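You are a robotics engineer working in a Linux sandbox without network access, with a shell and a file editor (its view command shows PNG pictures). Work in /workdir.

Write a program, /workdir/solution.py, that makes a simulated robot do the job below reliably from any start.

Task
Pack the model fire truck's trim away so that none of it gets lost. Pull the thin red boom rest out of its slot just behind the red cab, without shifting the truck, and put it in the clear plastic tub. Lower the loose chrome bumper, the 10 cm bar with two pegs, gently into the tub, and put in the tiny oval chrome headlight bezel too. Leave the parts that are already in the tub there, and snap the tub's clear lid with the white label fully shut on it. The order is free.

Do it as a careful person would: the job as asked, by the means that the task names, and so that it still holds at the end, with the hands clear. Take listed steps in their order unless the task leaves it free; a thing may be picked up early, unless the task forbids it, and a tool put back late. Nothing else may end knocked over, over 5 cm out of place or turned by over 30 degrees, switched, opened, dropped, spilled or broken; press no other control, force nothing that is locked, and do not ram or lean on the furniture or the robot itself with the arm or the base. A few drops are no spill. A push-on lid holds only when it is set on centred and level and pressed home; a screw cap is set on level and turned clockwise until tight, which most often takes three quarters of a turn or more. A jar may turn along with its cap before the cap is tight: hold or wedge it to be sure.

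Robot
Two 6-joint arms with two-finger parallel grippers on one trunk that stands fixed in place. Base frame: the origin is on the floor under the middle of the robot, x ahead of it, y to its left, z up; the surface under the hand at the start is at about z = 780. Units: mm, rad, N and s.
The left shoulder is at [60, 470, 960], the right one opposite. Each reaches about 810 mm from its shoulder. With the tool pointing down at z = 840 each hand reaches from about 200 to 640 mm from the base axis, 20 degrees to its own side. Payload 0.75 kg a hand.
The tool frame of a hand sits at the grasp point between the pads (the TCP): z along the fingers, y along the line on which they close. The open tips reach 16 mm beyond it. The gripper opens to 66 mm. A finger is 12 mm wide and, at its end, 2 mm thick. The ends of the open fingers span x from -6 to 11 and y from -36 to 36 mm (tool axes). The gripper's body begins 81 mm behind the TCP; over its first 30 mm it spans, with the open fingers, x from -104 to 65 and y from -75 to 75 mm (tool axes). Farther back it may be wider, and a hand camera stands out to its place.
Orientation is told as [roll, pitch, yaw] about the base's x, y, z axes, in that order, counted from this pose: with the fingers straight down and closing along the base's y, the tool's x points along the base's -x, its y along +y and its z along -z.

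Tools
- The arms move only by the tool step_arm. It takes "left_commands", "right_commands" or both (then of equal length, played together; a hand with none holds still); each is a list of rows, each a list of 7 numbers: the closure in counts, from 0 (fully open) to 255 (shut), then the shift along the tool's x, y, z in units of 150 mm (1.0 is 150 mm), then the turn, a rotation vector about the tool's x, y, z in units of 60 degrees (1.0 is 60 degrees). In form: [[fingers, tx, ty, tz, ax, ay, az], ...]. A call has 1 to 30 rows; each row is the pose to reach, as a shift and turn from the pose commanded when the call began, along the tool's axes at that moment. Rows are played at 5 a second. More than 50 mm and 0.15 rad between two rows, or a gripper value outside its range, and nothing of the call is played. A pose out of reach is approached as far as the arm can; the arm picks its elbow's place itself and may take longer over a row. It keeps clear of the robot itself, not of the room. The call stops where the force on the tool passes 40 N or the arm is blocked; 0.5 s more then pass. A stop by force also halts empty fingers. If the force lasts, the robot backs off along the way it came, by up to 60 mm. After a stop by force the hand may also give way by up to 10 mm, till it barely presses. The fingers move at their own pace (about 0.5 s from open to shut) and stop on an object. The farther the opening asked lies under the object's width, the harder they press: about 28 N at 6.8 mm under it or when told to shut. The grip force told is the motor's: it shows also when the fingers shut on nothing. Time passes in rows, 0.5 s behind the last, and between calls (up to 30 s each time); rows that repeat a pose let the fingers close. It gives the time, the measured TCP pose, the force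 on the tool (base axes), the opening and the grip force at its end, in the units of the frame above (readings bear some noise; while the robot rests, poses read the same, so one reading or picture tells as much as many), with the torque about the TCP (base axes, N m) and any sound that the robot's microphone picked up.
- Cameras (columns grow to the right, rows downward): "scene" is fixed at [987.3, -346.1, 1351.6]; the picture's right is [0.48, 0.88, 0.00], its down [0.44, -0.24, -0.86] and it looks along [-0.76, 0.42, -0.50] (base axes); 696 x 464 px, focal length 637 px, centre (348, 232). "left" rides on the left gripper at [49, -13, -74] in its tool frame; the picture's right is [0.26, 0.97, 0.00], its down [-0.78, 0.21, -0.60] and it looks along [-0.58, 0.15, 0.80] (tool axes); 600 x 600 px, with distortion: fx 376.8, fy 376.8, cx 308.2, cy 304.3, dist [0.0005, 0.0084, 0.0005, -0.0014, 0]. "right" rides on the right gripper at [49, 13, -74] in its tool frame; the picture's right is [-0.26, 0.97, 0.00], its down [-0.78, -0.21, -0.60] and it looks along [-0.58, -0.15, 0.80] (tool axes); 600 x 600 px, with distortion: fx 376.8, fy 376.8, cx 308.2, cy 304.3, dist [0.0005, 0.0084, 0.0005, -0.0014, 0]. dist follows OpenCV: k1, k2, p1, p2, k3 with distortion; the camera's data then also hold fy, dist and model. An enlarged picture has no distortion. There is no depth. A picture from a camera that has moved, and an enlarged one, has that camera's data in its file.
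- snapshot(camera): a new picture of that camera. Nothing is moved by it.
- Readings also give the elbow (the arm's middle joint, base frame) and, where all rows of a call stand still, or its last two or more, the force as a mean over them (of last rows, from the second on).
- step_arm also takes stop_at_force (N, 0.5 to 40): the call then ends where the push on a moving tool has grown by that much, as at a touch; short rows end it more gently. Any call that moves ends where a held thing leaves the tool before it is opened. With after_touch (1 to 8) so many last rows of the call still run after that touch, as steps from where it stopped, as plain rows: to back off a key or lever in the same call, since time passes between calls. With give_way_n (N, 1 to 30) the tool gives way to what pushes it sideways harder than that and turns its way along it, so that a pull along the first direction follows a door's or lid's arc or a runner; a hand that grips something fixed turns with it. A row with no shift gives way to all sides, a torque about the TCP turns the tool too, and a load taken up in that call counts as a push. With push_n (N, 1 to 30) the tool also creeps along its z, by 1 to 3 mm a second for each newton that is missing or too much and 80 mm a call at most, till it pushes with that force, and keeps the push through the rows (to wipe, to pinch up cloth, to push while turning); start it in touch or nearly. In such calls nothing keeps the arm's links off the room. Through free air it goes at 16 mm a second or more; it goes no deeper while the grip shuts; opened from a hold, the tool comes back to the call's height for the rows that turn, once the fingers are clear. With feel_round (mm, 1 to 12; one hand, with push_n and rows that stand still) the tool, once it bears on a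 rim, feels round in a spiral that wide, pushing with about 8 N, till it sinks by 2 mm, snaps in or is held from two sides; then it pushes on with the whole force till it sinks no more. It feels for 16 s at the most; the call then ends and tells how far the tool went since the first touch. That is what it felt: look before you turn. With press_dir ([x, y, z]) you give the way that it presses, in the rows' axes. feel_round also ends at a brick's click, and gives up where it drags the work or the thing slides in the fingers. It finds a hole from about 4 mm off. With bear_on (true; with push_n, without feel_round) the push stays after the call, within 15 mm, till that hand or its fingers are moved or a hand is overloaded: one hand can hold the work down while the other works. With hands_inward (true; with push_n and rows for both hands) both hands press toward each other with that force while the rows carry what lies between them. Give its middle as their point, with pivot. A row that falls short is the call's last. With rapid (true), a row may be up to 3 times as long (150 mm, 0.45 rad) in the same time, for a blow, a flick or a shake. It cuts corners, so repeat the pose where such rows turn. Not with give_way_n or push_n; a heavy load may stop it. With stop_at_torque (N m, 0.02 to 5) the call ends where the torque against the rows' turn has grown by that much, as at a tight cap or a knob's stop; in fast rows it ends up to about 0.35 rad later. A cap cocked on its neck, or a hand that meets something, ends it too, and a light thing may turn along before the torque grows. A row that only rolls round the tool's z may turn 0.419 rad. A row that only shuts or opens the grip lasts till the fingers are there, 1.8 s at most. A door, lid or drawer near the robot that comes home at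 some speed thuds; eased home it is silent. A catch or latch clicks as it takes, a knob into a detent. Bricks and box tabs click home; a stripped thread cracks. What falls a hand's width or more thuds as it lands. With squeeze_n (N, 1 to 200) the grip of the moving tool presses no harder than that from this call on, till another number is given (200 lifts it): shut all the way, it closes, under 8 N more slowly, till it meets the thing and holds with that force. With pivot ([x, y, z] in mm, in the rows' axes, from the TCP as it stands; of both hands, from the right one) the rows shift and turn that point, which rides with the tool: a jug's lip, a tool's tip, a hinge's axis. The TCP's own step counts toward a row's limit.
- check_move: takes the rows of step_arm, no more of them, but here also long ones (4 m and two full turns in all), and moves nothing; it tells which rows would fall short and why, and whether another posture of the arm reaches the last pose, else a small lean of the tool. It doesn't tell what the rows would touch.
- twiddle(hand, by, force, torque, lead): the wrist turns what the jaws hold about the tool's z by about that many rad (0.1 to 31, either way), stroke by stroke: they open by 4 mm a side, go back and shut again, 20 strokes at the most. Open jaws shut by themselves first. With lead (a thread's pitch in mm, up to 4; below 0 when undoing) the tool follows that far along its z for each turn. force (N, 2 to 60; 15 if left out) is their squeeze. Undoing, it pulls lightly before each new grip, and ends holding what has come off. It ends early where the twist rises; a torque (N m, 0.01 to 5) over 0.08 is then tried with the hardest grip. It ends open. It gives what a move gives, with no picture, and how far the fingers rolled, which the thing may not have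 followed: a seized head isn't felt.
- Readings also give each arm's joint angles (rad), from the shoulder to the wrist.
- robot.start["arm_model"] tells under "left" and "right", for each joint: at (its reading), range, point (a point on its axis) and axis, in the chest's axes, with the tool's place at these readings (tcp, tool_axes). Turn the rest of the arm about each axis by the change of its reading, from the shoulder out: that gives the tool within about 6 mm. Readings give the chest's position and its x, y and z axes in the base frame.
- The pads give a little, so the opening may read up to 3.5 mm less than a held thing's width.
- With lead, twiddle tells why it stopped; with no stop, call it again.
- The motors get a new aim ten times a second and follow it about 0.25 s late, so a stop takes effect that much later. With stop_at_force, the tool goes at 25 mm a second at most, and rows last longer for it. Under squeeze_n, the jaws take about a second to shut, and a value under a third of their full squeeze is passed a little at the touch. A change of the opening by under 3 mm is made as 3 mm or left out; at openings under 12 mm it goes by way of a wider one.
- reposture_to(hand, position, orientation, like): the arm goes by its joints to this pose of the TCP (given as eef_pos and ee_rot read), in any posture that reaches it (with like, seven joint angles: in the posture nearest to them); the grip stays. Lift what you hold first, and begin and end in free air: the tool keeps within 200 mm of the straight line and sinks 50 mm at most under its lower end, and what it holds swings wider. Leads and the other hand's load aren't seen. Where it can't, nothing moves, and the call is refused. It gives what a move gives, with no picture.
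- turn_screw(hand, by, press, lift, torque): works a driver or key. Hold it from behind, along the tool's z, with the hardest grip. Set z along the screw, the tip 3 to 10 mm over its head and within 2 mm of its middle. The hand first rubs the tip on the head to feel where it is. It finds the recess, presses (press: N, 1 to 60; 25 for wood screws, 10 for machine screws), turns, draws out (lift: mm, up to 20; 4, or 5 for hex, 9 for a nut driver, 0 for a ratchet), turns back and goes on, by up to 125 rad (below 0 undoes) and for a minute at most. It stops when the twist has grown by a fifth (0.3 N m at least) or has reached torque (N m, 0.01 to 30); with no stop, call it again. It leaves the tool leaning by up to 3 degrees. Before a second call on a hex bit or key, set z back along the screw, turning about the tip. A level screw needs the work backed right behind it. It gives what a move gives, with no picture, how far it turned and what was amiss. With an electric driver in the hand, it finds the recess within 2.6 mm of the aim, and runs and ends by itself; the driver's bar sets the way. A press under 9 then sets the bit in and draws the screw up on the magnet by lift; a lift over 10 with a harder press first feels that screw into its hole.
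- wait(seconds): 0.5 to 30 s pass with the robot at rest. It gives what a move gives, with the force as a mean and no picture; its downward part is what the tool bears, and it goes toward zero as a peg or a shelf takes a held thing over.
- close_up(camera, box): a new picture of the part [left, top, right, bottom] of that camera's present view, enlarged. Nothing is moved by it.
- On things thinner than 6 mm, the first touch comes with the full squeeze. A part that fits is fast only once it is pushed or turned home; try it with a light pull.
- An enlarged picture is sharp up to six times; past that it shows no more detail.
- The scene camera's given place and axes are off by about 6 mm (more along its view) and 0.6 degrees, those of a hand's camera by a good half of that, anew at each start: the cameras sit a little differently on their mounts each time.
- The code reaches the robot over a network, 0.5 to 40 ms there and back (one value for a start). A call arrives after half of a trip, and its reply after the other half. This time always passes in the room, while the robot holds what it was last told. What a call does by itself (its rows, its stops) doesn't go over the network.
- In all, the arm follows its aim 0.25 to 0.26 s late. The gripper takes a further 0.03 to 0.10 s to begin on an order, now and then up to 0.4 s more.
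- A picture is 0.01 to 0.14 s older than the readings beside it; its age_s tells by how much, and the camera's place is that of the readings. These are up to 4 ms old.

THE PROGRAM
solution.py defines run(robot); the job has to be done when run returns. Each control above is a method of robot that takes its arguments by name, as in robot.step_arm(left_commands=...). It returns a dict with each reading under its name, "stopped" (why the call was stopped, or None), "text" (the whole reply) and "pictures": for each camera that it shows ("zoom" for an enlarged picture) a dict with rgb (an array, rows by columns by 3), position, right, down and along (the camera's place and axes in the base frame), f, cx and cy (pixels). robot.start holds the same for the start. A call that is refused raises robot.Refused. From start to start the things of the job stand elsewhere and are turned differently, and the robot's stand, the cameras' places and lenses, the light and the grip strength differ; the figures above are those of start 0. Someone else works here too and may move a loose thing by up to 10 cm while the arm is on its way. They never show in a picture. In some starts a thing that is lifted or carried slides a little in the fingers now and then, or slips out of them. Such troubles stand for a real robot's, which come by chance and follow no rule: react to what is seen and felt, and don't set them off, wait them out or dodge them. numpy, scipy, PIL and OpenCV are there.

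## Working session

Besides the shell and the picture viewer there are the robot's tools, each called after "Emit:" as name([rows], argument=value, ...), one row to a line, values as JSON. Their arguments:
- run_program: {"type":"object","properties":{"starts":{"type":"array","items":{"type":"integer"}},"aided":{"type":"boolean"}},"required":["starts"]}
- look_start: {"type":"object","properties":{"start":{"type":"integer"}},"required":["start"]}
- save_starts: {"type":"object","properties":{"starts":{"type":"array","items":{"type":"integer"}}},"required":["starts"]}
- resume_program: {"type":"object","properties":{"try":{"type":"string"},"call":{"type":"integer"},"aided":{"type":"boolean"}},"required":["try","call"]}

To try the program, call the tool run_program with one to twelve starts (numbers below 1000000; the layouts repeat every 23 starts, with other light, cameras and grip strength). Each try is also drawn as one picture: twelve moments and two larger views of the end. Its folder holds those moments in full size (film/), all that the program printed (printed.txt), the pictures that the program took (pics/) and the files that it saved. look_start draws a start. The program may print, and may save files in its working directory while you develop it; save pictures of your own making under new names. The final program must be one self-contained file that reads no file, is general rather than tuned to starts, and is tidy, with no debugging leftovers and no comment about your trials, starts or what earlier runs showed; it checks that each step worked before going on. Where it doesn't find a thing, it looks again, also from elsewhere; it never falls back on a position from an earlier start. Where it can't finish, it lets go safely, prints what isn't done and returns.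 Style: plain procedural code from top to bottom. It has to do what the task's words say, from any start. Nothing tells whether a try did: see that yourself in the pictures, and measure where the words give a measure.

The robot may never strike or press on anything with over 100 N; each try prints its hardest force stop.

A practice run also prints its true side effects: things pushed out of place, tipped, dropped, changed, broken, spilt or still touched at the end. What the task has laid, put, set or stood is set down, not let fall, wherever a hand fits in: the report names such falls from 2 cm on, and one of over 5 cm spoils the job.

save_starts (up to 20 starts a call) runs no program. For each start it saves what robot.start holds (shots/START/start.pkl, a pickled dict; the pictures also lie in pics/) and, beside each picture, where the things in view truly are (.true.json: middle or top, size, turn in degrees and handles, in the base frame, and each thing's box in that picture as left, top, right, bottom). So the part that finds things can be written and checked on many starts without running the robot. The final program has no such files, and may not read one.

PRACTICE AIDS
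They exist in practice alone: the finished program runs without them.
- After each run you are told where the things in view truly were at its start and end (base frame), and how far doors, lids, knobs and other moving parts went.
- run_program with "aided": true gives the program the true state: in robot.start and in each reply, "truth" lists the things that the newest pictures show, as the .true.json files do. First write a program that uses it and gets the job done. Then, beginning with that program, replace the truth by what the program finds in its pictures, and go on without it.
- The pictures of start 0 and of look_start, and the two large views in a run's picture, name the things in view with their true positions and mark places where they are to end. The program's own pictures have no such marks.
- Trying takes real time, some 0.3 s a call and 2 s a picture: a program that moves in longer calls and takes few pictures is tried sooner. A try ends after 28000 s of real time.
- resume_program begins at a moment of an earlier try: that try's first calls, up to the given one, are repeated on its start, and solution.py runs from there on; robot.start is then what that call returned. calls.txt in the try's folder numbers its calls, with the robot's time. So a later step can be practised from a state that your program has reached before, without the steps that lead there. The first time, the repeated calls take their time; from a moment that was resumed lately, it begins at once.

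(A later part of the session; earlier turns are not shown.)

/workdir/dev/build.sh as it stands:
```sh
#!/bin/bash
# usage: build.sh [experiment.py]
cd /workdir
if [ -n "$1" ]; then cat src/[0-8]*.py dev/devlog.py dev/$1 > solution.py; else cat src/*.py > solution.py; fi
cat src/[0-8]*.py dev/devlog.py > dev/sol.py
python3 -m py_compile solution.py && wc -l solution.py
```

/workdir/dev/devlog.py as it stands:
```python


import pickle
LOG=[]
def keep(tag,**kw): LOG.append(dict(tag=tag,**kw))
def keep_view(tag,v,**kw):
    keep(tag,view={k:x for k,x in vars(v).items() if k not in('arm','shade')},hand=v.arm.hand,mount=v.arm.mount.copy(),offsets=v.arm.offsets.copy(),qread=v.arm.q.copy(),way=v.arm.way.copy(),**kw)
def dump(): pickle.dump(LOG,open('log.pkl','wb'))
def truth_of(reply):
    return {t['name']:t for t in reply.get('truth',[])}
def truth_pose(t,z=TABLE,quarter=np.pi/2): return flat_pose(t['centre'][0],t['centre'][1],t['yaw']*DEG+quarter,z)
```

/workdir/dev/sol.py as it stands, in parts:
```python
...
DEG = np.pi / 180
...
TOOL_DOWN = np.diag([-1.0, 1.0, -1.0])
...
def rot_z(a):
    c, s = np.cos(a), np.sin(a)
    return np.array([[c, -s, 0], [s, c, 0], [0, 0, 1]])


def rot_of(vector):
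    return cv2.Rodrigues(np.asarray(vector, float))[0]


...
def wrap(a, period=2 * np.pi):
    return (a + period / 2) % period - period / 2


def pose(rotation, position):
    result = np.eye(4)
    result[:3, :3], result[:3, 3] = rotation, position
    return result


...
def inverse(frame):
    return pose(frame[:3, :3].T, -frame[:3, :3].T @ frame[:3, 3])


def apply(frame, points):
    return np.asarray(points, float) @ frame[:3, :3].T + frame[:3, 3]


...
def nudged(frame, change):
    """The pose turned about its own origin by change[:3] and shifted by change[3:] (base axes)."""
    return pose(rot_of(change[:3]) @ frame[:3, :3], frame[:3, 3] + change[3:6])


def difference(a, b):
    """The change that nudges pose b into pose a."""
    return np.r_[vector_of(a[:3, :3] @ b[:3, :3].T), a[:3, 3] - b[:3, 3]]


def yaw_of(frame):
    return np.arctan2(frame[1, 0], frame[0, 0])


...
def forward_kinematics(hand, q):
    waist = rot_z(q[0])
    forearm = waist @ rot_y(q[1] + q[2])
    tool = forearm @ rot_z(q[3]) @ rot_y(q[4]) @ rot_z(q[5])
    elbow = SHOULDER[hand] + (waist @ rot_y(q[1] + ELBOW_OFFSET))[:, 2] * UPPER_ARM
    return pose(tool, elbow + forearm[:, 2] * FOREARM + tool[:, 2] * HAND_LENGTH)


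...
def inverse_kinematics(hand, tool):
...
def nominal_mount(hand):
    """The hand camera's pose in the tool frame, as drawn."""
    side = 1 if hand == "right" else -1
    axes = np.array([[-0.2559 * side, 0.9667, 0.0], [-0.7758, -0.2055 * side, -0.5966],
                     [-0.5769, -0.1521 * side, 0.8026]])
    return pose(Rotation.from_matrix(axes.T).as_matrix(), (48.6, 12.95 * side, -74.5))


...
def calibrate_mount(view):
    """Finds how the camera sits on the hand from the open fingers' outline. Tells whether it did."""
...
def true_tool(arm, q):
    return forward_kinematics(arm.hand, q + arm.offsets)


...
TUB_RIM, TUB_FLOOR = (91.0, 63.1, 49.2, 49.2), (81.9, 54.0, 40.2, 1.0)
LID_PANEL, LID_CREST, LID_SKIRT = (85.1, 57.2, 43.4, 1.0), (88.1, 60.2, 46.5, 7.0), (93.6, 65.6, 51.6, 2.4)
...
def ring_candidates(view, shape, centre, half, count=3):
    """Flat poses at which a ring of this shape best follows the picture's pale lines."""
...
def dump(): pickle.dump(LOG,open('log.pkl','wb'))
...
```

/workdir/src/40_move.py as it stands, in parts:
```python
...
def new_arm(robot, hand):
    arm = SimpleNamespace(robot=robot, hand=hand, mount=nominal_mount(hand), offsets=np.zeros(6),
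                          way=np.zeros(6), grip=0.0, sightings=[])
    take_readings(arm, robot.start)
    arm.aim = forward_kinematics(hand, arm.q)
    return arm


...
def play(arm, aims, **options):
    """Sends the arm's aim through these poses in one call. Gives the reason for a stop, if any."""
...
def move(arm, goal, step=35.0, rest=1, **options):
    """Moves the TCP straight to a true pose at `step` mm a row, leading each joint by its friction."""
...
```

```bash
cd /workdir/dev; cat > ld.py <<'E'
from sol import *
import glob,time
np.set_printoptions(precision=2,suppress=True,linewidth=200)
def load(path): return pickle.load(open(f'/workdir/runs/{path}/log.pkl','rb'))
def mkarm(hand): return SimpleNamespace(hand=hand,mount=nominal_mount(hand),offsets=np.zeros(6),sightings=[])
def mkview(e,arm=None):
    v=SimpleNamespace(**e['view']); v.shade=None
    if arm is None:
        arm=mkarm(e['hand']); arm.mount=e['mount']; arm.offsets=e['offsets']
    else: v.camera=true_tool(arm,v.q)@arm.mount
    v.arm=arm
    return v
def save(name,im): cv2.imwrite(name,np.nan_to_num(im)[...,::-1].clip(0,255).astype(np.uint8) if im.ndim==3 else im)
def tile(ims,cols):
    h=max(i.shape[0] for i in ims); w=max(i.shape[1] for i in ims)
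    ims=[np.pad(np.nan_to_num(i),((0,h-i.shape[0]),(0,w-i.shape[1]),(0,0))) for i in ims]
    while len(ims)%cols: ims.append(ims[0]*0)
    return np.vstack([np.hstack(ims[i:i+cols]) for i in range(0,len(ims),cols)])
def dots(im,px,col=(255,0,0),r=1):
    for p in np.asarray(px).reshape(-1,2): cv2.circle(im,(int(round(p[0])),int(round(p[1]))),r,col,-1)
E
cat > t4.py <<'E'
from ld import *
out=[]
for s in [5,18,4,28]:
    L=load(f'007_start{s}'); T=L[0]
    for h in ['left','right']:
        M=[e for e in L if e['tag']=='move' and e['hand']==h]
        lag=np.array([e['aim']-e['q'] for e in M if e['k']==0])*1e3; w=np.array([e['w'] for e in M if e['k']==0])
        print(s,h,'band',np.array([(lag[w[:,j]>0,j].mean()-lag[w[:,j]<0,j].mean())/2 for j in range(6)]),'mid',np.array([(lag[w[:,j]>0,j].mean()+lag[w[:,j]<0,j].mean())/2 for j in range(6)]),'sd',np.array([lag[w[:,j]>0,j].std() for j in range(6)]),'err by try',np.array([np.mean([np.linalg.norm(e['err'][3:]) for e in M if e['k']==k]) for k in range(4)]))
        arm=mkarm(h); V=[e for e in L if e['tag'] in('tub','lid') and e['hand']==h]
        ms=[]
        for e in V[:6]:
            a=mkarm(h); v=mkview(e,a); ok=calibrate_mount(v)
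            if ok: ms.append(np.r_[apply(inverse(a.mount),(3,0,16)),difference(a.mount,nominal_mount(h))[:3]/DEG]); arm.mount=a.mount
        print('   mount',len(ms),np.mean(ms,0),np.std(ms,0))
        bad=[]
        for e in V:
            v=mkview(e,arm); tp=T[e['tag']]; t0=time.time()
            cands=ring_candidates(v,TUB_RIM if e['tag']=='tub' else LID_CREST,tp[:3,3],(200,250),2); t1=time.time()
            fits=[(fit_tub if e['tag']=='tub' else fit_lid)(v,c) for c in cands]
            f=max(fits,key=lambda f:f.support.sum())
            bad.append(np.round(f.support.min(),2))
            if abs(wrap(yaw_of(f.pose)))>np.pi/2: f.pose=f.pose@pose(rot_z(np.pi),(0,0,0))
            out.append(dict(s=s,h=h,q=v.q,qr=e['qread'],way=e['way'],seen=inverse(v.camera)@f.pose,obj=tp,name=e['tag'],sup=f.support,mount=arm.mount,info=f.information))
        print('   support',np.array(bad),round(t1-t0,2),round(time.time()-t1,2))
pickle.dump(out,open('cal.pkl','wb'))
E
python3 t4.py
```

```text
5 left band [ 2.88 15.81  6.82  1.74  2.42  4.76] mid [ 1.65 -7.53 -0.1  -6.4   0.46  3.99] sd [1.83 2.99 3.63 4.37 3.77 5.05] err by try [3.54 2.29 2.53 2.82]
   mount 6 [  2.72 -15.12 101.17   0.3    0.05   0.04] [0.01 0.04 0.08 0.03 0.04 0.03]
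   support [0.99 0.61 1.   0.94 1.   1.   1.   0.92 0.96 1.   0.81 0.78 1.   0.65 0.99 0.9 ] 0.1 0.06
5 right band [ 2.4  18.27  6.91  0.18  3.79  3.61] mid [ 0.9  -5.89 -3.2  -3.41  1.34  1.29] sd [1.01 2.94 5.39 3.36 4.16 2.51] err by try [2.67 2.19 2.67 1.94]
   mount 6 [ -4.31 -14.95  94.23  -0.47  -0.11   0.04] [0.03 0.02 0.03 0.05 0.02 0.04]
   support [0.92 0.88 0.93 0.96 0.96 0.88 0.95 0.73 0.95 0.98 0.69 0.74 0.91 0.94 0.98 0.99] 0.1 0.06
18 left band [ 2.25 18.29  8.17  1.94  2.64  4.23] mid [  1.04 -11.65   2.31  -2.66  -3.02   2.87] sd [1.13 2.59 4.05 2.86 5.09 3.67] err by try [3.22 2.6  2.13 2.49]
   mount 6 [  2.54 -17.28  96.64   0.33  -0.02  -0.17] [0.01 0.01 0.02 0.01 0.02 0.01]
   support [0.99 0.84 1.   0.92 0.99 1.   0.72 0.6  0.95 1.   0.98 0.76 1.   0.66 0.98 0.7 ] 0.09 0.06
18 right band [ 1.74 15.31  3.64 -1.39  2.45  4.67] mid [-0.7  -5.91  0.51 -3.42 -2.89  2.09] sd [2.42 2.67 6.07 2.59 7.37 4.37] err by try [3.53 3.36 3.42 2.36]
   mount 6 [ -2.33 -16.53 103.8   -0.2    0.06  -0.04] [0.03 0.06 0.13 0.04 0.03 0.04]
   support [0.29 0.91 0.93 0.97 1.   0.91 0.98 0.69 0.97 0.98 0.64 0.8  0.92 0.95 1.   0.26] 0.11 0.06
4 left band [ 2.4  18.03  5.92  0.35  4.3   3.61] mid [ 1.34 -9.33 -0.14 -4.5  -2.23  2.94] sd [1.1  2.35 4.65 3.97 2.41 6.44] err by try [3.04 2.69 2.98 2.92]
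   mount 6 [  1.63 -15.91  93.9    0.38  -0.05  -0.31] [0.01 0.02 0.05 0.03 0.03 0.01]
   support [0.99 0.85 0.91 1.   0.96 0.92 1.   0.98 0.23 1.   0.99 0.64 0.97 0.81 1.   1.  ] 0.09 0.05
4 right band [ 1.77 18.65  6.94 -0.6   3.97  2.77] mid [ 0.28 -4.51 -3.76 -3.59  0.41  2.07] sd [2.25 4.6  3.48 4.62 6.53 2.79] err by try [3.45 2.69 2.74 3.24]
   mount 6 [ -0.31 -18.37  98.47  -0.1   -0.12   0.02] [0.01 0.03 0.06 0.02 0.03 0.01]
   support [0.71 0.89 0.86 0.93 0.91 0.91 1.   0.99 0.79 0.87 0.87 0.58 0.98 0.83 0.68 1.  ] 0.08 0.05
28 left band [ 2.48 15.23  5.76  1.88  1.62  3.92] mid [  0.25 -10.12   1.72  -1.66  -2.55   0.37] sd [1.99 2.84 3.6  2.18 2.74 3.98] err by try [3.1  2.47 2.79 2.55]
   mount 6 [  0.1  -14.44 100.65   0.21   0.04  -0.12] [0.01 0.02 0.04 0.02 0.03 0.02]
   support [0.55 0.41 1.   0.94 1.   1.   0.73 0.71 0.97 1.   0.81 0.9  1.   0.84 0.99 0.9 ] 0.08 0.05
28 right band [ 1.77 17.67  6.38 -2.53  3.65  1.3 ] mid [ 1.29 -2.8  -4.73 -3.85  1.33  2.24] sd [2.54 2.36 4.98 2.77 3.15 3.83] err by try [2.82 2.46 2.2  2.58]
   mount 6 [ -1.93 -13.89  96.51  -0.33   0.13   0.07] [0.02 0.04 0.08 0.03 0.01 0.02]
   support [0.84 0.91 0.95 0.96 0.98 0.87 0.9  0.72 0.99 0.98 0.73 0.79 0.9  0.97 0.99 1.  ] 0.09 0.06
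```

```bash
cd /workdir/dev; cat > t5.py <<'E'
from ld import *
L=load('007_start18'); M=[e for e in L if e['tag']=='move' and e['hand']=='left']
I=lambda a:np.round(a*1e3).astype(int)
for p,e in list(zip(M,M[1:]))[:26]:
    if e['k']: print(e['k'],'want',I(e['goal']-e['q0']),'daim',I(e['aim']-p['aim']),'got',I(e['q']-e['q0']),'lag',I(e['aim']-e['q']),np.round(e['err'][3:],1))
    else: print(0,'way',e['w'],'lag',I(e['aim']-e['q']))
D=pickle.load(open('cal.pkl','rb'))
print('q camera - q reading',np.std([d['q']-d['qr'] for d in D],0)*1e3,np.mean([d['q']-d['qr'] for d in D],0)*1e3)
E
python3 t5.py; cat > t6.py <<'E'
from ld import *
D=pickle.load(open('cal.pkl','rb'))
def errs(ds,model,z):
    o=[]
    for d in ds:
        true=d['obj']@inverse(d['seen'])@inverse(d['mount'])
        o.append(difference(true,model(d,z))*np.r_[[1/DEG]*3,1,1,1])
    return np.array(o)
def m0(d,z): return forward_kinematics(d['h'],d['q'])
def m1(d,z): return forward_kinematics(d['h'],d['q']+z[:6]*DEG)
def m2(d,z): return forward_kinematics(d['h'],d['q']+z[:6]*DEG)@pose(rot_of(z[6:9]*DEG),z[9:12])
def m3(d,z): return nudged(m2(d,z),np.r_[z[12:15]*DEG,z[15:18]])
def m4(d,z): return forward_kinematics(d['h'],d['q']+z[:6]*DEG+z[6:12]*DEG*d['way'])
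for name,m,n in [('none',m0,1),('offs',m1,6),('offs+tool',m2,12),('offs+tool+base',m3,18),('offs+way',m4,12)]:
  print(name)
  for s in [5,18,4,28]:
    for h in ['left','right']:
        ds=[d for d in D if d['s']==s and d['h']==h and d['sup'].min()>.55]
        z=least_squares(lambda z:np.r_[(errs(ds,m,z)/[.3,.3,.3,1,1,1]).ravel(),z*.1],np.zeros(n),loss='soft_l1').x
        e=errs(ds,m,z); print('  ',s,h,len(ds),'rms',np.sqrt((e**2).mean(0)),z if n>1 else e.mean(0))
E
python3 t6.py
```

```text
1 want [ 18 -22   4 -10   0  25] daim [ 24 -60  22 -18   0  37] got [ 18 -19   5  -9   3  35] lag [  6 -36   7  -9   2   7] [ 0.2  0.9 -1.5]
2 want [ 0 -3 -1 -1 -3 -9] daim [  0  -3   0   0 -15 -21] got [  1  -1   0  -5  -3 -12] lag [  5 -37   7  -4  -9  -2] [-0.   0.4 -1.5]
3 want [-2 -2 -1  4  1  3] daim [-8 -2  0 12  0 15] got [ 0 -4 -1  7 -4  5] lag [ -3 -35   7   2  -6   7] [ 1.3 -0.3  1.5]
0 way [ 1. -1.  1.  1. -1.  1.] lag [  4 -34  18   3 -13   5]
1 want [ 1  0 11  1 -7 -3] daim [  0   0  11   1  -7 -15] got [  2  -2  13   2 -10  -3] lag [  2 -32  15   2  -9  -7] [0.6 0.5 0.5]
2 want [-2  2 -3 -1  3  0] daim [ -8  40 -21   0  15   0] got [-5  3 -4  4  7 -7] lag [-2  6 -2 -2 -1 -1] [-0.4 -0.1  0.4]
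0 way [ 1.  1. -1. -1.  1. -1.] lag [  2  12 -16  -4   8  -2]
1 want [ -3   6 -14   6   9  -1] daim [ -9   6 -14  14   9   0] got [ -6   8 -20  12  11  -4] lag [ -1   9 -11  -1   5   2] [-0.1 -0.7  0.1]
0 way [ 1. -1.  1. -1. -1.  1.] lag [  4 -25   8  -5  -3  14]
1 want [0 4 0 4 3 1] daim [ 0 42  0 12 15  0] got [ 3  6  4  5 20 13] lag [ 2 10  3  1 -8  2] [-2.6  3.4 -3.3]
2 want [ -3  -2  -4  -1 -16 -12] daim [ -9 -40 -22  -9 -28 -24] got [ -7  -4 -10  -2 -29 -22] lag [  0 -26  -9  -6  -7   0] [ 1.9 -3.8  3.6]
3 want [ 4  2  6  1 13 10] daim [10 40 24  0 25 22] got [ 7  4 15 -7  8 15] lag [ 3 10  0  2  9  7] [-1.2  1.4 -3.5]
0 way [-1.  1. -1.  1.  1. -1.] lag [ 0  5 -1 -4 -3 -2]
1 want [  3  -5  17 -13 -12   3] daim [  9 -43  35 -21 -24  15] got [  7  -1  15 -22 -13   9] lag [  2 -38  18  -3 -14   5] [ 1.   0.  -1.5]
2 want [-4 -5  2  9  1 -6] daim [-10  -5   2  17   0 -18] got [ -5  -4   4  13  -5 -15] lag [ -3 -39  16   1  -9   2] [ 0.6  0.1 -1.4]
3 want [ 1 -1 -2 -4  6  9] daim [  0  -1 -20 -12  18  21] got [-3 -5 -2 -6 11 18] lag [ -1 -35  -2  -5  -3   6] [-2.5 -0.7  2. ]
0 way [-1.  1. -1.  1.  1.  1.] lag [-1  9 -9  0  8  4]
1 want [ 0  7 -7 -3 11 -1] daim [  0   7  -7 -11  11 -13] got [  0   9 -10  -9  12  -4] lag [-1  7 -6 -1  6 -5] [-0.9 -1.1 -0.3]
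2 want [ 0 -2  3  7 -1  3] daim [  0 -40  21  15 -13  15] got [ 0  1 -6 14  7  7] lag [  0 -35  21  -1 -14   3] [1.  0.7 0.7]
3 want [ 0 -4  9 -7 -8 -4] daim [  0  -4   9 -15  -8 -16] got [  0   0   6 -13 -12  -4] lag [ -1 -38  24  -3 -10  -9] [-0.1 -1.7 -1. ]
0 way [-1. -1.  1.  1. -1. -1.] lag [ -2 -39  12  -1  -5  -3]
1 want [ -2  -2 -11  -6   4   6] daim [ -2  -2 -29 -14  16  18] got [ -3  -2 -15  -8  13  10] lag [ -2 -39  -2  -6  -2   6] [-1.2  0.4  1.4]
2 want [ 1  0  4  2 -8 -4] daim [  0   0  22  10 -20 -16] got [ -1  -2  14  10 -21 -12] lag [  0 -36   6  -6  -1   1] [ 0.7 -0.2 -1.5]
3 want [  2   3 -10  -8  13   8] daim [  8  41 -28 -16  25  20] got [  4   2 -21 -16  23  16] lag [ 3  2 -1 -6  0  5] [-0.3 -0.1  3.7]
0 way [-1. -1.  1.  1. -1.  1.] lag [  3 -20   6  -6  -6  11]
1 want [  6  16 -12  -8   6   5] daim [ 12  54 -30 -16  18   5] got [  7  23 -15 -16   8   6] lag [ 7 11 -9 -6  4 11] [-0.1 -0.4 -2.5]
q camera - q reading [0.94 2.63 4.66 1.14 2.42 1.75] [-0.08 -0.27 -0.47  0.23  0.79  0.05]
none
   5 left 16 rms [1.75 1.73 0.97 1.69 3.02 2.44] [-1.48  1.63  0.6  -0.34  2.6   0.56]
   5 right 16 rms [1.02 0.94 4.56 1.75 0.74 0.83] [ 0.53  0.01  4.55 -1.45  0.47  0.33]
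   18 left 16 rms [1.32 1.77 0.88 3.61 4.74 2.77] [-1.    1.64  0.31 -1.01  4.52 -0.8 ]
   18 right 14 rms [3.32 2.77 0.69 3.74 1.97 1.9 ] [ 3.23  2.69  0.22 -3.43  1.55  1.34]
   4 left 15 rms [0.86 1.23 2.8  1.63 3.53 2.84] [-0.25 -1.13  2.77 -0.85 -3.18 -2.76]
   4 right 16 rms [3.09 1.52 1.83 2.55 1.75 3.46] [-3.07 -1.34  1.56  2.03 -1.18 -2.74]
   28 left 14 rms [1.87 1.7  0.81 2.93 2.65 2.34] [-1.7   1.59  0.32 -0.74  2.39  0.49]
   28 right 16 rms [1.07 0.93 4.46 1.81 0.8  0.76] [ 0.57 -0.01  4.45 -1.64  0.64 -0.06]
offs
   5 left 16 rms [0.49 0.6  0.31 1.54 0.74 0.52] [ 1.05 -0.5   0.7  -2.62 -0.29  1.11]
   5 right 16 rms [0.19 0.21 0.11 1.05 0.42 0.52] [-0.11 -0.62  0.9   0.72 -1.06 -4.91]
   18 left 16 rms [0.2  0.72 0.35 3.62 0.83 0.82] [ 1.2  -0.46  0.84 -2.61 -0.02  1.58]
   18 right 14 rms [0.11 0.17 0.1  1.21 0.45 0.75] [-1.28 -0.92  1.07  4.37 -1.22 -2.37]
   4 left 15 rms [0.23 0.24 0.18 0.57 0.8  0.41] [-0.7  -0.14  0.77  1.14 -1.68 -3.72]
   4 right 16 rms [0.22 0.17 0.07 1.06 1.   1.17] [ 0.79  1.33 -1.74 -3.13  2.09 -0.22]
   28 left 14 rms [0.47 0.69 0.27 2.61 0.74 0.52] [ 1.13 -0.45  0.72 -2.81 -0.28  1.42]
   28 right 16 rms [0.26 0.23 0.14 0.81 0.56 0.43] [-0.07 -0.62  0.98  0.72 -1.16 -4.76]
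offs+tool
   5 left 16 rms [0.14 0.29 0.11 1.35 0.27 0.48] [ 1.18 -0.4   0.55 -2.9  -0.16  0.65 -0.56 -0.48  0.65  0.9  -0.54 -0.06]
   5 right 16 rms [0.12 0.09 0.08 0.84 0.44 0.58] [-0.15 -0.63  0.82  0.8  -0.97 -2.48  0.19 -0.14 -2.48  0.56  0.29  0.46]
   18 left 16 rms [0.18 0.64 0.26 3.43 0.7  0.73] [ 1.26 -0.47  0.77 -2.69  0.06  0.82 -0.37 -0.02  0.82  0.8  -0.41  0.5 ]
   18 right 14 rms [0.12 0.13 0.08 0.94 0.5  0.77] [-1.29 -0.95  0.97  4.39 -1.1  -1.19  0.04 -0.09 -1.19  0.63  0.02  0.68]
   4 left 15 rms [0.21 0.23 0.14 0.52 0.61 0.38] [-0.67 -0.19  0.79  1.12 -1.65 -1.85 -0.13 -0.09 -1.85  0.32 -0.6   0.33]
   4 right 16 rms [0.18 0.16 0.06 0.92 1.05 1.2 ] [ 0.76  1.33 -1.64 -3.14  1.94 -0.12 -0.04  0.15 -0.12 -0.42  0.32 -0.54]
   28 left 14 rms [0.13 0.45 0.18 2.4  0.49 0.42] [ 1.2  -0.38  0.53 -2.93 -0.08  0.75 -0.29 -0.58  0.75  0.9  -0.39  0.37]
   28 right 16 rms [0.1  0.15 0.1  0.72 0.6  0.45] [-0.11 -0.7   0.87  0.83 -1.02 -2.42  0.27 -0.08 -2.42  0.44  0.17  1.2 ]
offs+tool+base
   5 left 16 rms [0.07 0.2  0.07 1.18 0.28 0.39] [ 0.9  -0.12  0.12 -2.65  0.4   0.54 -0.61 -0.39  0.54  0.94 -0.59 -2.8  -0.54 -0.11  0.12  1.55  0.6  -2.35]
   5 right 16 rms [0.12 0.08 0.05 0.4  0.24 0.39] [ 0.28 -0.53  0.37  0.36 -0.88 -2.55  0.25 -0.14 -2.55  0.13  0.49 -0.06  0.11  0.54 -0.63  0.66 -2.9  -2.24]
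   18 left 16 rms [0.12 0.6  0.23 3.21 0.63 0.74] [ 1.28 -0.15  0.14 -2.79  0.61  0.57 -0.38  0.07  0.57  0.81 -0.29 -2.32 -0.17 -0.37 -0.49 -0.43  0.31 -3.29]
   18 right 14 rms [0.11 0.11 0.05 0.32 0.32 0.53] [-0.76 -0.73  0.27  3.75 -0.88 -1.39  0.1  -0.07 -1.39  0.13  0.34  0.13  0.24  0.69 -1.05  0.21 -3.51 -2.57]
   4 left 15 rms [0.12 0.1  0.06 0.25 0.31 0.21] [ 0.06  0.25  0.08  0.66 -1.13 -1.6  -0.   -0.04 -1.6   0.4  -0.25 -1.87  0.1  -0.56 -0.26 -4.59 -2.24 -2.2 ]
   4 right 16 rms [0.18 0.15 0.06 0.77 0.5  0.47] [ 0.96  0.39 -0.66 -3.08  1.99 -0.07 -0.    0.1  -0.07 -0.26  0.01 -1.1  -0.06 -0.02 -0.09  4.2   2.47 -3.61]
   28 left 14 rms [0.07 0.42 0.14 2.26 0.36 0.4 ] [ 1.35 -0.18 -0.01 -2.89  0.47  0.59 -0.32 -0.52  0.59  1.   -0.14 -2.25 -0.24 -0.19 -0.4  -1.35 -1.   -3.61]
   28 right 16 rms [0.1  0.16 0.06 0.36 0.39 0.3 ] [ 0.19 -0.58  0.34  0.42 -0.82 -2.52  0.33 -0.09 -2.52  0.03  0.36  0.4   0.14  0.49 -0.55 -0.07 -2.26 -2.77]
offs+way
   5 left 16 rms [0.46 0.59 0.32 1.49 0.77 0.58] [ 1.05 -0.47  0.69 -2.61 -0.27  1.09 -0.02 -0.04  0.01 -0.03  0.01 -0.01]
   5 right 16 rms [0.18 0.22 0.12 0.94 0.41 0.52] [-0.11 -0.62  0.91  0.72 -1.08 -4.9  -0.03 -0.    0.    0.01  0.04 -0.03]
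   18 left 16 rms [0.21 0.72 0.36 3.57 0.82 0.74] [ 1.19 -0.45  0.83 -2.62 -0.01  1.56 -0.02  0.02  0.03 -0.07  0.01  0.04]
   18 right 14 rms [0.11 0.18 0.11 1.02 0.54 0.77] [-1.3  -0.92  1.07  4.37 -1.2  -2.36  0.04 -0.01 -0.02  0.03 -0.03  0.02]
   4 left 15 rms [0.23 0.24 0.17 0.54 0.81 0.39] [-0.7  -0.15  0.78  1.15 -1.68 -3.74  0.01 -0.01 -0.03  0.01 -0.03 -0.03]
   4 right 16 rms [0.21 0.18 0.07 1.05 0.98 1.11] [ 0.79  1.33 -1.75 -3.15  2.11 -0.22 -0.01  0.01 -0.04 -0.04  0.03 -0.01]
   28 left 14 rms [0.48 0.71 0.25 2.5  0.6  0.51] [ 1.14 -0.45  0.71 -2.79 -0.25  1.41 -0.05  0.    0.01  0.03 -0.02 -0.09]
   28 right 16 rms [0.26 0.23 0.13 0.79 0.51 0.4 ] [-0.07 -0.62  0.99  0.72 -1.17 -4.76  0.    0.01  0.01  0.04  0.05 -0.  ]
```

```bash
cd /workdir/dev; cat > exp_fr.py <<'E'
def run(robot):
    arm=new_arm(robot,'right')
    move(arm,pose(TOOL_DOWN,(380,-170,900)))
    q0=inverse_kinematics('right',arm.aim); sc=np.array([1,3,-2,1.5,1.5,1.5])*2e-3
    def rec(tag): keep(tag,aim=inverse_kinematics('right',arm.aim)-q0,q=arm.q-q0,F=arm.force,j=np.delete(arm.reply['right_joint angles'],2)-q0,t=arm.reply['time_s'])
    for k in list(range(0,12))+list(range(12,-12,-1))+list(range(-12,1)):
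        play(arm,[forward_kinematics('right',q0+sc*k)]); rec('step')
    for k in range(4):
        play(arm,[arm.aim]*(1+k*3)); rec('hold')
    cur=0
    for k,n in [(12,12),(-12,24),(12,6),(-12,6),(12,3),(-12,3),(0,12)]:
        play(arm,[forward_kinematics('right',q0+sc*x) for x in np.linspace(cur,k,n+1)[1:]]); rec(f'ramp{n}'); cur=k
        play(arm,[arm.aim]*3); rec('hold')
    dump()
E
./build.sh exp_fr.py; sed -e "s/d\['q'\]/d['qr']/g" -e "s/for name,m,n in .*/for name,m,n in [('offs+tool+base',m3,18)]:/" t6.py > t7.py; python3 t7.py | cut -c1-60
```

```text
534 solution.py
offs+tool+base
   5 left 16 rms [0.07 0.2  0.07 1.19 0.29 0.36] [ 0.93 -0.1
   5 right 16 rms [0.13 0.1  0.05 0.4  0.28 0.36] [ 0.2  -0.
   18 left 16 rms [0.11 0.6  0.23 3.2  0.64 0.72] [ 1.25 -0.
   18 right 14 rms [0.1  0.1  0.06 0.31 0.34 0.35] [-0.74 -0
   4 left 15 rms [0.14 0.1  0.06 0.28 0.28 0.16] [ 0.06  0.3
   4 right 16 rms [0.18 0.15 0.07 0.73 0.55 0.49] [ 1.    0.
   28 left 14 rms [0.06 0.41 0.14 2.21 0.42 0.39] [ 1.29 -0.
   28 right 16 rms [0.12 0.16 0.07 0.48 0.39 0.33] [ 0.11 -0
```

Emit:
run_program(starts=[18])

```text
start 18: the program ran to its end; ended at 71 s after 68 calls; force stops 0; side effects: none; picture: runs/008_start18/film.png
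truly, at the start (base frame, mm): boom rest middle [638.0, 53.0, 854.0], turned -89.0 degrees; parts tub middle [380.0, 30.0, 805.0], turned -90.0 degrees; chrome bumper middle [396.0, 166.0, 792.0], turned -134.0 degrees; headlight bezel middle [256.0, 174.0, 782.0], turned 154.0 degrees; model extinguisher middle [337.0, 25.0, 785.0], turned -84.0 degrees; tub lid middle [380.0, -150.0, 783.0], turned -90.0 degrees; model extinguisher middle [339.0, 47.0, 785.0], turned -94.0 degrees; roof beacon middle [395.0, 18.0, 786.0], turned -94.0 degrees; roof beacon middle [397.0, 50.0, 786.0], turned -94.0 degrees; magnifier head middle [652.0, 268.0, 1254.0], turned to -0.0 degrees (shut -15.0, open 60.0); rear left wheel middle [608.0, -175.0, 804.0], turned to -0.0 degrees (shut 0.0, open 360.0); model fire truck middle [640.0, -49.0, 824.0], turned -89.0 degrees
truly, at the end (base frame, mm): boom rest middle [638.0, 53.0, 854.0], turned -89.0 degrees; parts tub middle [380.0, 30.0, 805.0], turned -90.0 degrees; chrome bumper middle [396.0, 166.0, 792.0], turned -134.0 degrees; headlight bezel middle [256.0, 174.0, 782.0], turned 154.0 degrees; tub lid middle [380.0, -150.0, 783.0], turned -90.0 degrees; roof beacon middle [395.0, 18.0, 786.0], turned -94.0 degrees; model extinguisher middle [337.0, 25.0, 785.0], turned -84.0 degrees; model extinguisher middle [339.0, 47.0, 785.0], turned -94.0 degrees; roof beacon middle [397.0, 50.0, 786.0], turned -94.0 degrees; rear left wheel middle [608.0, -175.0, 804.0], turned to -0.0 degrees (shut 0.0, open 360.0); model fire truck middle [640.0, -49.0, 824.0], turned -89.0 degrees; front left wheel middle [595.0, 104.0, 804.0], turned to -0.0 degrees (shut 0.0, open 360.0); putty stick middle [726.0, -186.0, 784.0], turned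 -90.0 degrees; wax tin middle [555.0, -480.0, 787.0], turned -90.0 degrees; magnifier head middle [652.0, 268.0, 1254.0], turned to -0.0 degrees (shut -15.0, open 60.0); truck cab middle [637.0, 128.0, 841.0], turned -89.0 degrees
truly, parts that move: magnifier head turns from -15 (shut) to 60 (open) degrees: -0 at the start, -0 to -0 on the way, -0 at the end; rear left wheel turns from 0 (shut) to 360 (open) degrees: -0 at the start, -0 to -0 on the way, -0 at the end; front left wheel turns from 0 (shut) to 360 (open) degrees: -0 at the start, -0 to -0 on the way, -0 at the end
```

```bash
cd /workdir/dev; python3 - <<'E'
from ld import *
L=load(sorted(glob.glob('/workdir/runs/*_start18'))[-1].split('/')[-1])
I=lambda a:' '.join(f'{x*1e3:5.1f}' for x in a)
for i,e in enumerate(L):
    if i%2==0 or i>47: print(e['tag'].ljust(6),int(e['aim'][0]*500),'q',I(e['q']),' lag',I(e['aim']-e['q']),e['F'])
E
```

```text
step   0 q   8.2  -7.8 -12.7   3.1  11.3   5.1  lag  -8.2   7.8  12.7  -3.1 -11.3  -5.1 [0.3 1.2 5.9]
step   2 q   5.9  -1.3  -9.2  11.5   5.1   1.5  lag  -1.9  13.3   1.2  -5.5   0.9   4.5 [-1.9 -0.3  4.3]
step   4 q   7.0  11.2 -10.8  14.2   8.4   4.2  lag   1.0  12.8  -5.2  -2.2   3.6   7.8 [-8.  -9.7  1.1]
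step   6 q  10.9  20.8 -17.5  18.1  14.6  11.4  lag   1.1  15.2  -6.5  -0.1   3.4   6.6 [-10.1 -10.4  -0.3]
step   8 q  12.1  37.4 -28.6  29.0  23.4  17.0  lag   3.9  10.6  -3.4  -5.0   0.6   7.0 [-10.3 -11.5  -1. ]
step   10 q  14.5  46.2 -30.9  36.3  25.9  21.2  lag   5.5  13.8  -9.1  -6.3   4.1   8.8 [-10.9 -11.1   0. ]
step   12 q  19.5  58.3 -39.0  42.0  31.0  25.6  lag   4.5  13.7  -9.0  -6.0   5.0  10.4 [-10.6 -11.1  -0.1]
step   10 q  20.0  59.0 -40.2  39.6  32.2  25.1  lag  -0.0   1.0   0.2  -9.6  -2.2   4.9 [-3.2 -3.5  1.5]
step   8 q  15.9  59.1 -36.2  34.2  25.9  25.0  lag   0.1 -11.1   4.2 -10.2  -1.9  -1.0 [ 3.1  2.8 -1.3]
step   6 q  11.6  57.2 -25.7  31.2  15.5  14.8  lag   0.4 -21.2   1.7 -13.2   2.5   3.2 [10.6 11.6 -2.3]
step   4 q   9.9  50.9 -21.1  22.1  13.7   7.9  lag  -1.9 -26.9   5.1 -10.1  -1.7   4.1 [ 8.9 10.1 -4.4]
step   2 q   4.8  42.9 -19.6  11.6  12.4   2.4  lag  -0.8 -30.9  11.6  -5.6  -6.4   3.6 [11.5 11.8 -3.1]
step   0 q  -1.1  32.2 -13.6  12.5   9.4  -1.7  lag   1.1 -32.2  13.6 -12.5  -9.4   1.7 [ 9.1 10.1 -4.9]
step   -2 q  -2.8  12.0   7.9   4.3  -9.8 -11.7  lag  -1.2 -24.0   0.1 -10.3   3.8   5.7 [ 8.9  9.7 -3.1]
step   -4 q  -5.5   4.5   8.1  -2.6  -7.8 -13.3  lag  -2.5 -28.5   7.9  -9.4  -4.2   1.3 [10.7 10.4 -4.3]
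step   -6 q  -9.5 -12.6  22.7  -9.8 -18.4 -21.1  lag  -2.5 -23.4   1.3  -8.2   0.4   3.1 [12.7 12.5 -2.5]
step   -8 q -13.3 -21.8  27.4 -17.2 -20.2 -23.7  lag  -2.7 -26.2   4.6  -6.8  -3.8  -0.3 [12.1 12.  -2. ]
step   -10 q -19.0 -30.4  31.7 -22.7 -26.2 -32.0  lag  -1.0 -29.6   8.3  -7.3  -3.8   2.0 [10.8 10.8 -2.9]
step   -11 q -22.1 -47.9  42.6 -30.2 -32.5 -38.0  lag  -1.9 -24.1   5.4  -5.8  -3.5   2.0 [11.7 12.  -1.3]
step   -10 q -24.0 -49.0  43.5 -23.9 -31.8 -41.5  lag   4.0 -11.0  -3.5  -6.1   1.8  11.5 [-0.4 -1.4 -5. ]
step   -8 q -17.6 -48.9  42.2 -20.2 -29.4 -30.8  lag   1.6   0.9 -10.2  -3.8   5.4   6.8 [-4.7 -6.4 -2.8]
step   -6 q -15.6 -48.0  32.3 -11.4 -24.7 -26.7  lag   3.6  12.0  -8.3  -6.6   6.7   8.7 [-10.5 -11.3  -1.8]
step   -4 q -13.1 -38.8  23.9  -5.1 -15.9 -25.9  lag   5.1  14.8  -7.9  -6.9   3.9  13.9 [-9.6 -8.6 -0.5]
step   -2 q  -8.6 -28.4  20.1   0.5 -13.8 -16.6  lag   4.6  16.4 -12.1  -6.5   7.8  10.6 [-8.8 -8.7 -0.5]
step   0 q  -4.8 -17.2  13.4   6.3  -9.4  -7.2  lag   4.8  17.2 -13.4  -6.3   9.4   7.2 [-9.2 -9.7 -0.8]
hold   0 q  -4.4 -15.5   9.6   7.8  -5.9  -7.4  lag   4.4  15.5  -9.6  -7.8   5.9   7.4 [ -9.9 -10.5   0. ]
hold   0 q  -4.2 -15.0   8.4   7.8  -5.2  -7.2  lag   4.2  15.0  -8.4  -7.8   5.2   7.2 [ -9.6 -10.3   0. ]
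hold   0 q  -3.0 -14.0   6.8   7.8  -4.6  -8.0  lag   3.0  14.0  -6.8  -7.8   4.6   8.0 [-7.  -8.8  0.6]
hold   0 q  -2.9 -13.4   5.8   7.8  -4.2  -7.9  lag   2.9  13.4  -5.8  -7.8   4.2   7.9 [-4.6 -5.   2.3]
ramp12 12 q  19.5  58.1 -42.4  43.5  35.9  25.2  lag   4.5  13.9  -5.6  -7.5   0.1  10.8 [-10.6 -10.9   0.1]
hold   12 q  19.9  59.0 -43.8  43.3  36.6  23.7  lag   4.1  13.0  -4.2  -7.3  -0.6  12.3 [-10.3 -10.   -0.3]
ramp24 -11 q -19.3 -48.7  45.6 -28.5 -36.0 -36.7  lag  -4.7 -23.3   2.4  -7.5  -0.0   0.7 [12.8 11.2 -1.3]
hold   -11 q -19.4 -49.3  46.6 -28.6 -36.3 -36.9  lag  -4.6 -22.7   1.4  -7.4   0.3   0.9 [11.  12.  -1.4]
ramp6  12 q  23.1  57.6 -40.5  35.7  35.0  35.7  lag   0.9  14.4  -7.5   0.3   1.0   0.3 [-10.6 -11.   -0.4]
hold   12 q  23.0  58.9 -41.0  37.9  35.0  33.7  lag   1.0  13.1  -7.0  -1.9   1.0   2.3 [-8.8 -9.9  0.8]
ramp6  -11 q -18.7 -45.5  42.3 -28.2 -30.8 -33.4  lag  -5.3 -26.5   5.7  -7.8  -5.2  -2.6 [12.6 11.2 -1.6]
hold   -11 q -18.9 -46.2  44.3 -28.2 -32.0 -33.5  lag  -5.1 -25.8   3.7  -7.8  -4.0  -2.5 [11.3 11.4 -1.7]
ramp3  12 q  19.6  56.5 -40.3  36.7  31.9  28.0  lag   4.4  15.5  -7.7  -0.7   4.1   8.0 [-10.7 -10.7   0.6]
hold   12 q  20.7  59.7 -43.2  39.1  36.4  29.0  lag   3.3  12.3  -4.8  -3.1  -0.4   7.0 [-10.8 -10.6   0.2]
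ramp3  -11 q -24.6 -44.3  40.0 -24.9 -31.0 -38.7  lag   0.6 -27.7   8.0 -11.1  -5.0   2.7 [11.9 12.6 -2.9]
hold   -11 q -25.6 -45.0  40.1 -24.9 -30.4 -39.7  lag   1.6 -27.0   7.9 -11.1  -5.6   3.7 [11.5 10.  -2.2]
ramp12 0 q  -2.3 -14.3  11.7   5.3  -7.1  -8.3  lag   2.3  14.3 -11.7  -5.3   7.1   8.3 [-10.3 -11.   -0.3]
hold   0 q  -1.6 -13.9  10.0   5.4  -5.8  -7.6  lag   1.6  13.9 -10.0  -5.4   5.8   7.6 [ -9.7 -11.1  -1.2]
```

```bash
cd /workdir/dev; python3 - <<'E'
from ld import *
L=load('008_start18'); q0=inverse_kinematics('right',pose(TOOL_DOWN,(380,-170,900)))
for rng_ in (range(5,13),range(20,37),range(43,49)):
    lag=np.mean([L[i]['aim']-L[i]['q'] for i in rng_],0)
    E=np.array([difference(forward_kinematics('right',q0+L[i]['q']),forward_kinematics('right',q0+L[i]['aim']-lag)) for i in rng_])*[1e3,1e3,1e3,1,1,1]
    J=np.array([L[i]['j']-L[i]['q'] for i in rng_])*1e3
    print('lag',lag*1e3,'cart sd',E.std(0),'joint reading - ik',J.std(0))
    if len(E)>10: print(E); print(np.array([L[i]['aim']-L[i]['j'] for i in rng_])*1e3)
# lag against posture
rows=[]
for s in [5,18,4,28]:
  for h in ['left','right']:
    M=[e for e in load(f'007_start{s}') if e['tag']=='move' and e['hand']==h and e['k']==0]
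    lag=np.array([e['aim']-e['q'] for e in M])*1e3; w=np.array([e['w'] for e in M]); q=np.array([e['q'] for e in M])
    big=np.array([abs(e['q']-e['q0'])>.05 for e in M])
    rows.append((lag,w,q,big))
lag,w,q,big=[np.vstack(x) for x in zip(*rows)]
for j in range(6):
    A=np.c_[w[:,j],np.ones(len(w)),np.sin(q[:,1]+.2)-.7][big[:,j]]; c=np.linalg.lstsq(A,lag[big[:,j],j],rcond=None)[0]; print(j,c,(A@c-lag[big[:,j],j]).std())
E
```

```text
lag [ 3.56 14.07 -7.14 -3.92  3.22  8.5 ] cart sd [1.29 2.28 1.81 0.28 0.38 0.64] joint reading - ik [0.63 0.24 0.8  0.55 0.66 0.71]
lag [ -1.14 -27.08   6.19  -9.16  -2.76   2.19] cart sd [2.08 1.85 2.57 0.62 0.29 0.42] joint reading - ik [0.42 0.81 1.   0.54 1.27 0.79]
[[ 0.73  0.52  2.25 -0.46  0.27 -0.23]
 [ 2.09  0.95 -2.16  0.31  0.24  0.13]
 [-3.62 -0.72  2.61  1.1  -0.06 -0.21]
 [-1.16  1.76 -1.78  0.98  0.23  0.26]
 [-0.71  5.2  -4.09  0.79  0.23 -0.19]
 [-2.25 -0.41 -0.54  0.09 -0.47  0.86]
 [ 3.24 -1.96  3.03 -0.47 -0.14 -0.29]
 [-0.23 -1.58  4.72 -0.14 -0.32 -0.52]
 [-0.58  0.96  0.43 -0.31  0.6  -0.14]
 [ 4.08  0.52 -2.87 -0.45 -0.18 -0.08]
 [ 0.74 -2.1   2.73 -0.81 -0.15  0.29]
 [ 1.43  1.44  0.49 -1.13  0.4  -0.34]
 [-2.78 -0.16  0.05 -0.66 -0.27 -0.06]
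 [ 1.04  0.47 -4.15  0.03 -0.12 -0.27]
 [-2.19 -0.17  0.42  0.53 -0.06 -0.48]
 [ 1.77 -1.5  -2.76  0.52  0.18  0.11]
 [-1.31 -3.12  1.76  0.02 -0.37  1.09]]
[[ -0.85 -27.77   5.34 -11.52  -3.98   5.15]
 [  0.15 -28.77   8.34 -12.52  -2.98   4.15]
 [  0.15 -30.77  12.34  -6.52  -5.98   4.15]
 [  0.15 -28.77  10.34  -9.52  -5.98   3.15]
 [  1.15 -32.77  13.34 -12.52  -8.98   3.15]
 [ -0.85 -24.77   6.34  -8.52  -6.98   2.15]
 [ -0.85 -23.77   0.34 -11.52   3.02   8.15]
 [ -0.85 -27.77   4.34  -7.52   0.02   7.15]
 [ -2.85 -28.77   8.34 -10.52  -2.98   4.15]
 [  0.15 -23.77   1.34 -13.52   1.02   2.15]
 [ -1.85 -23.77   0.34  -9.52  -0.98   5.15]
 [ -1.85 -25.77   4.34 -11.52  -3.98   3.15]
 [ -2.85 -26.77   4.34  -7.52  -4.98   0.15]
 [ -0.85 -27.77   5.34 -10.52  -2.98   1.15]
 [ -0.85 -29.77   9.34  -7.52  -5.98   3.15]
 [  0.15 -26.77   8.34  -9.52  -2.98   0.15]
 [ -1.85 -24.77   5.34  -6.52  -4.98   2.15]]
lag [ 4.71 14.05 -9.62 -7.6   5.84 10.55] cart sd [0.66 2.07 1.87 0.25 0.33 0.52] joint reading - ik [0.44 0.7  1.11 0.59 0.84 0.61]
0 [ 2.24  0.24 -4.09] 2.20437232721429
1 [ 18.76  -9.31 -17.02] 4.856308247053802
2 [ 7.03 -0.41  4.51] 6.131112522003455
3 [ 0.59 -2.36  8.93] 3.561000204630708
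4 [ 3.58 -1.38 -3.18] 4.863151072592829
5 [ 3.71  1.16 -9.76] 3.951388750521239
```

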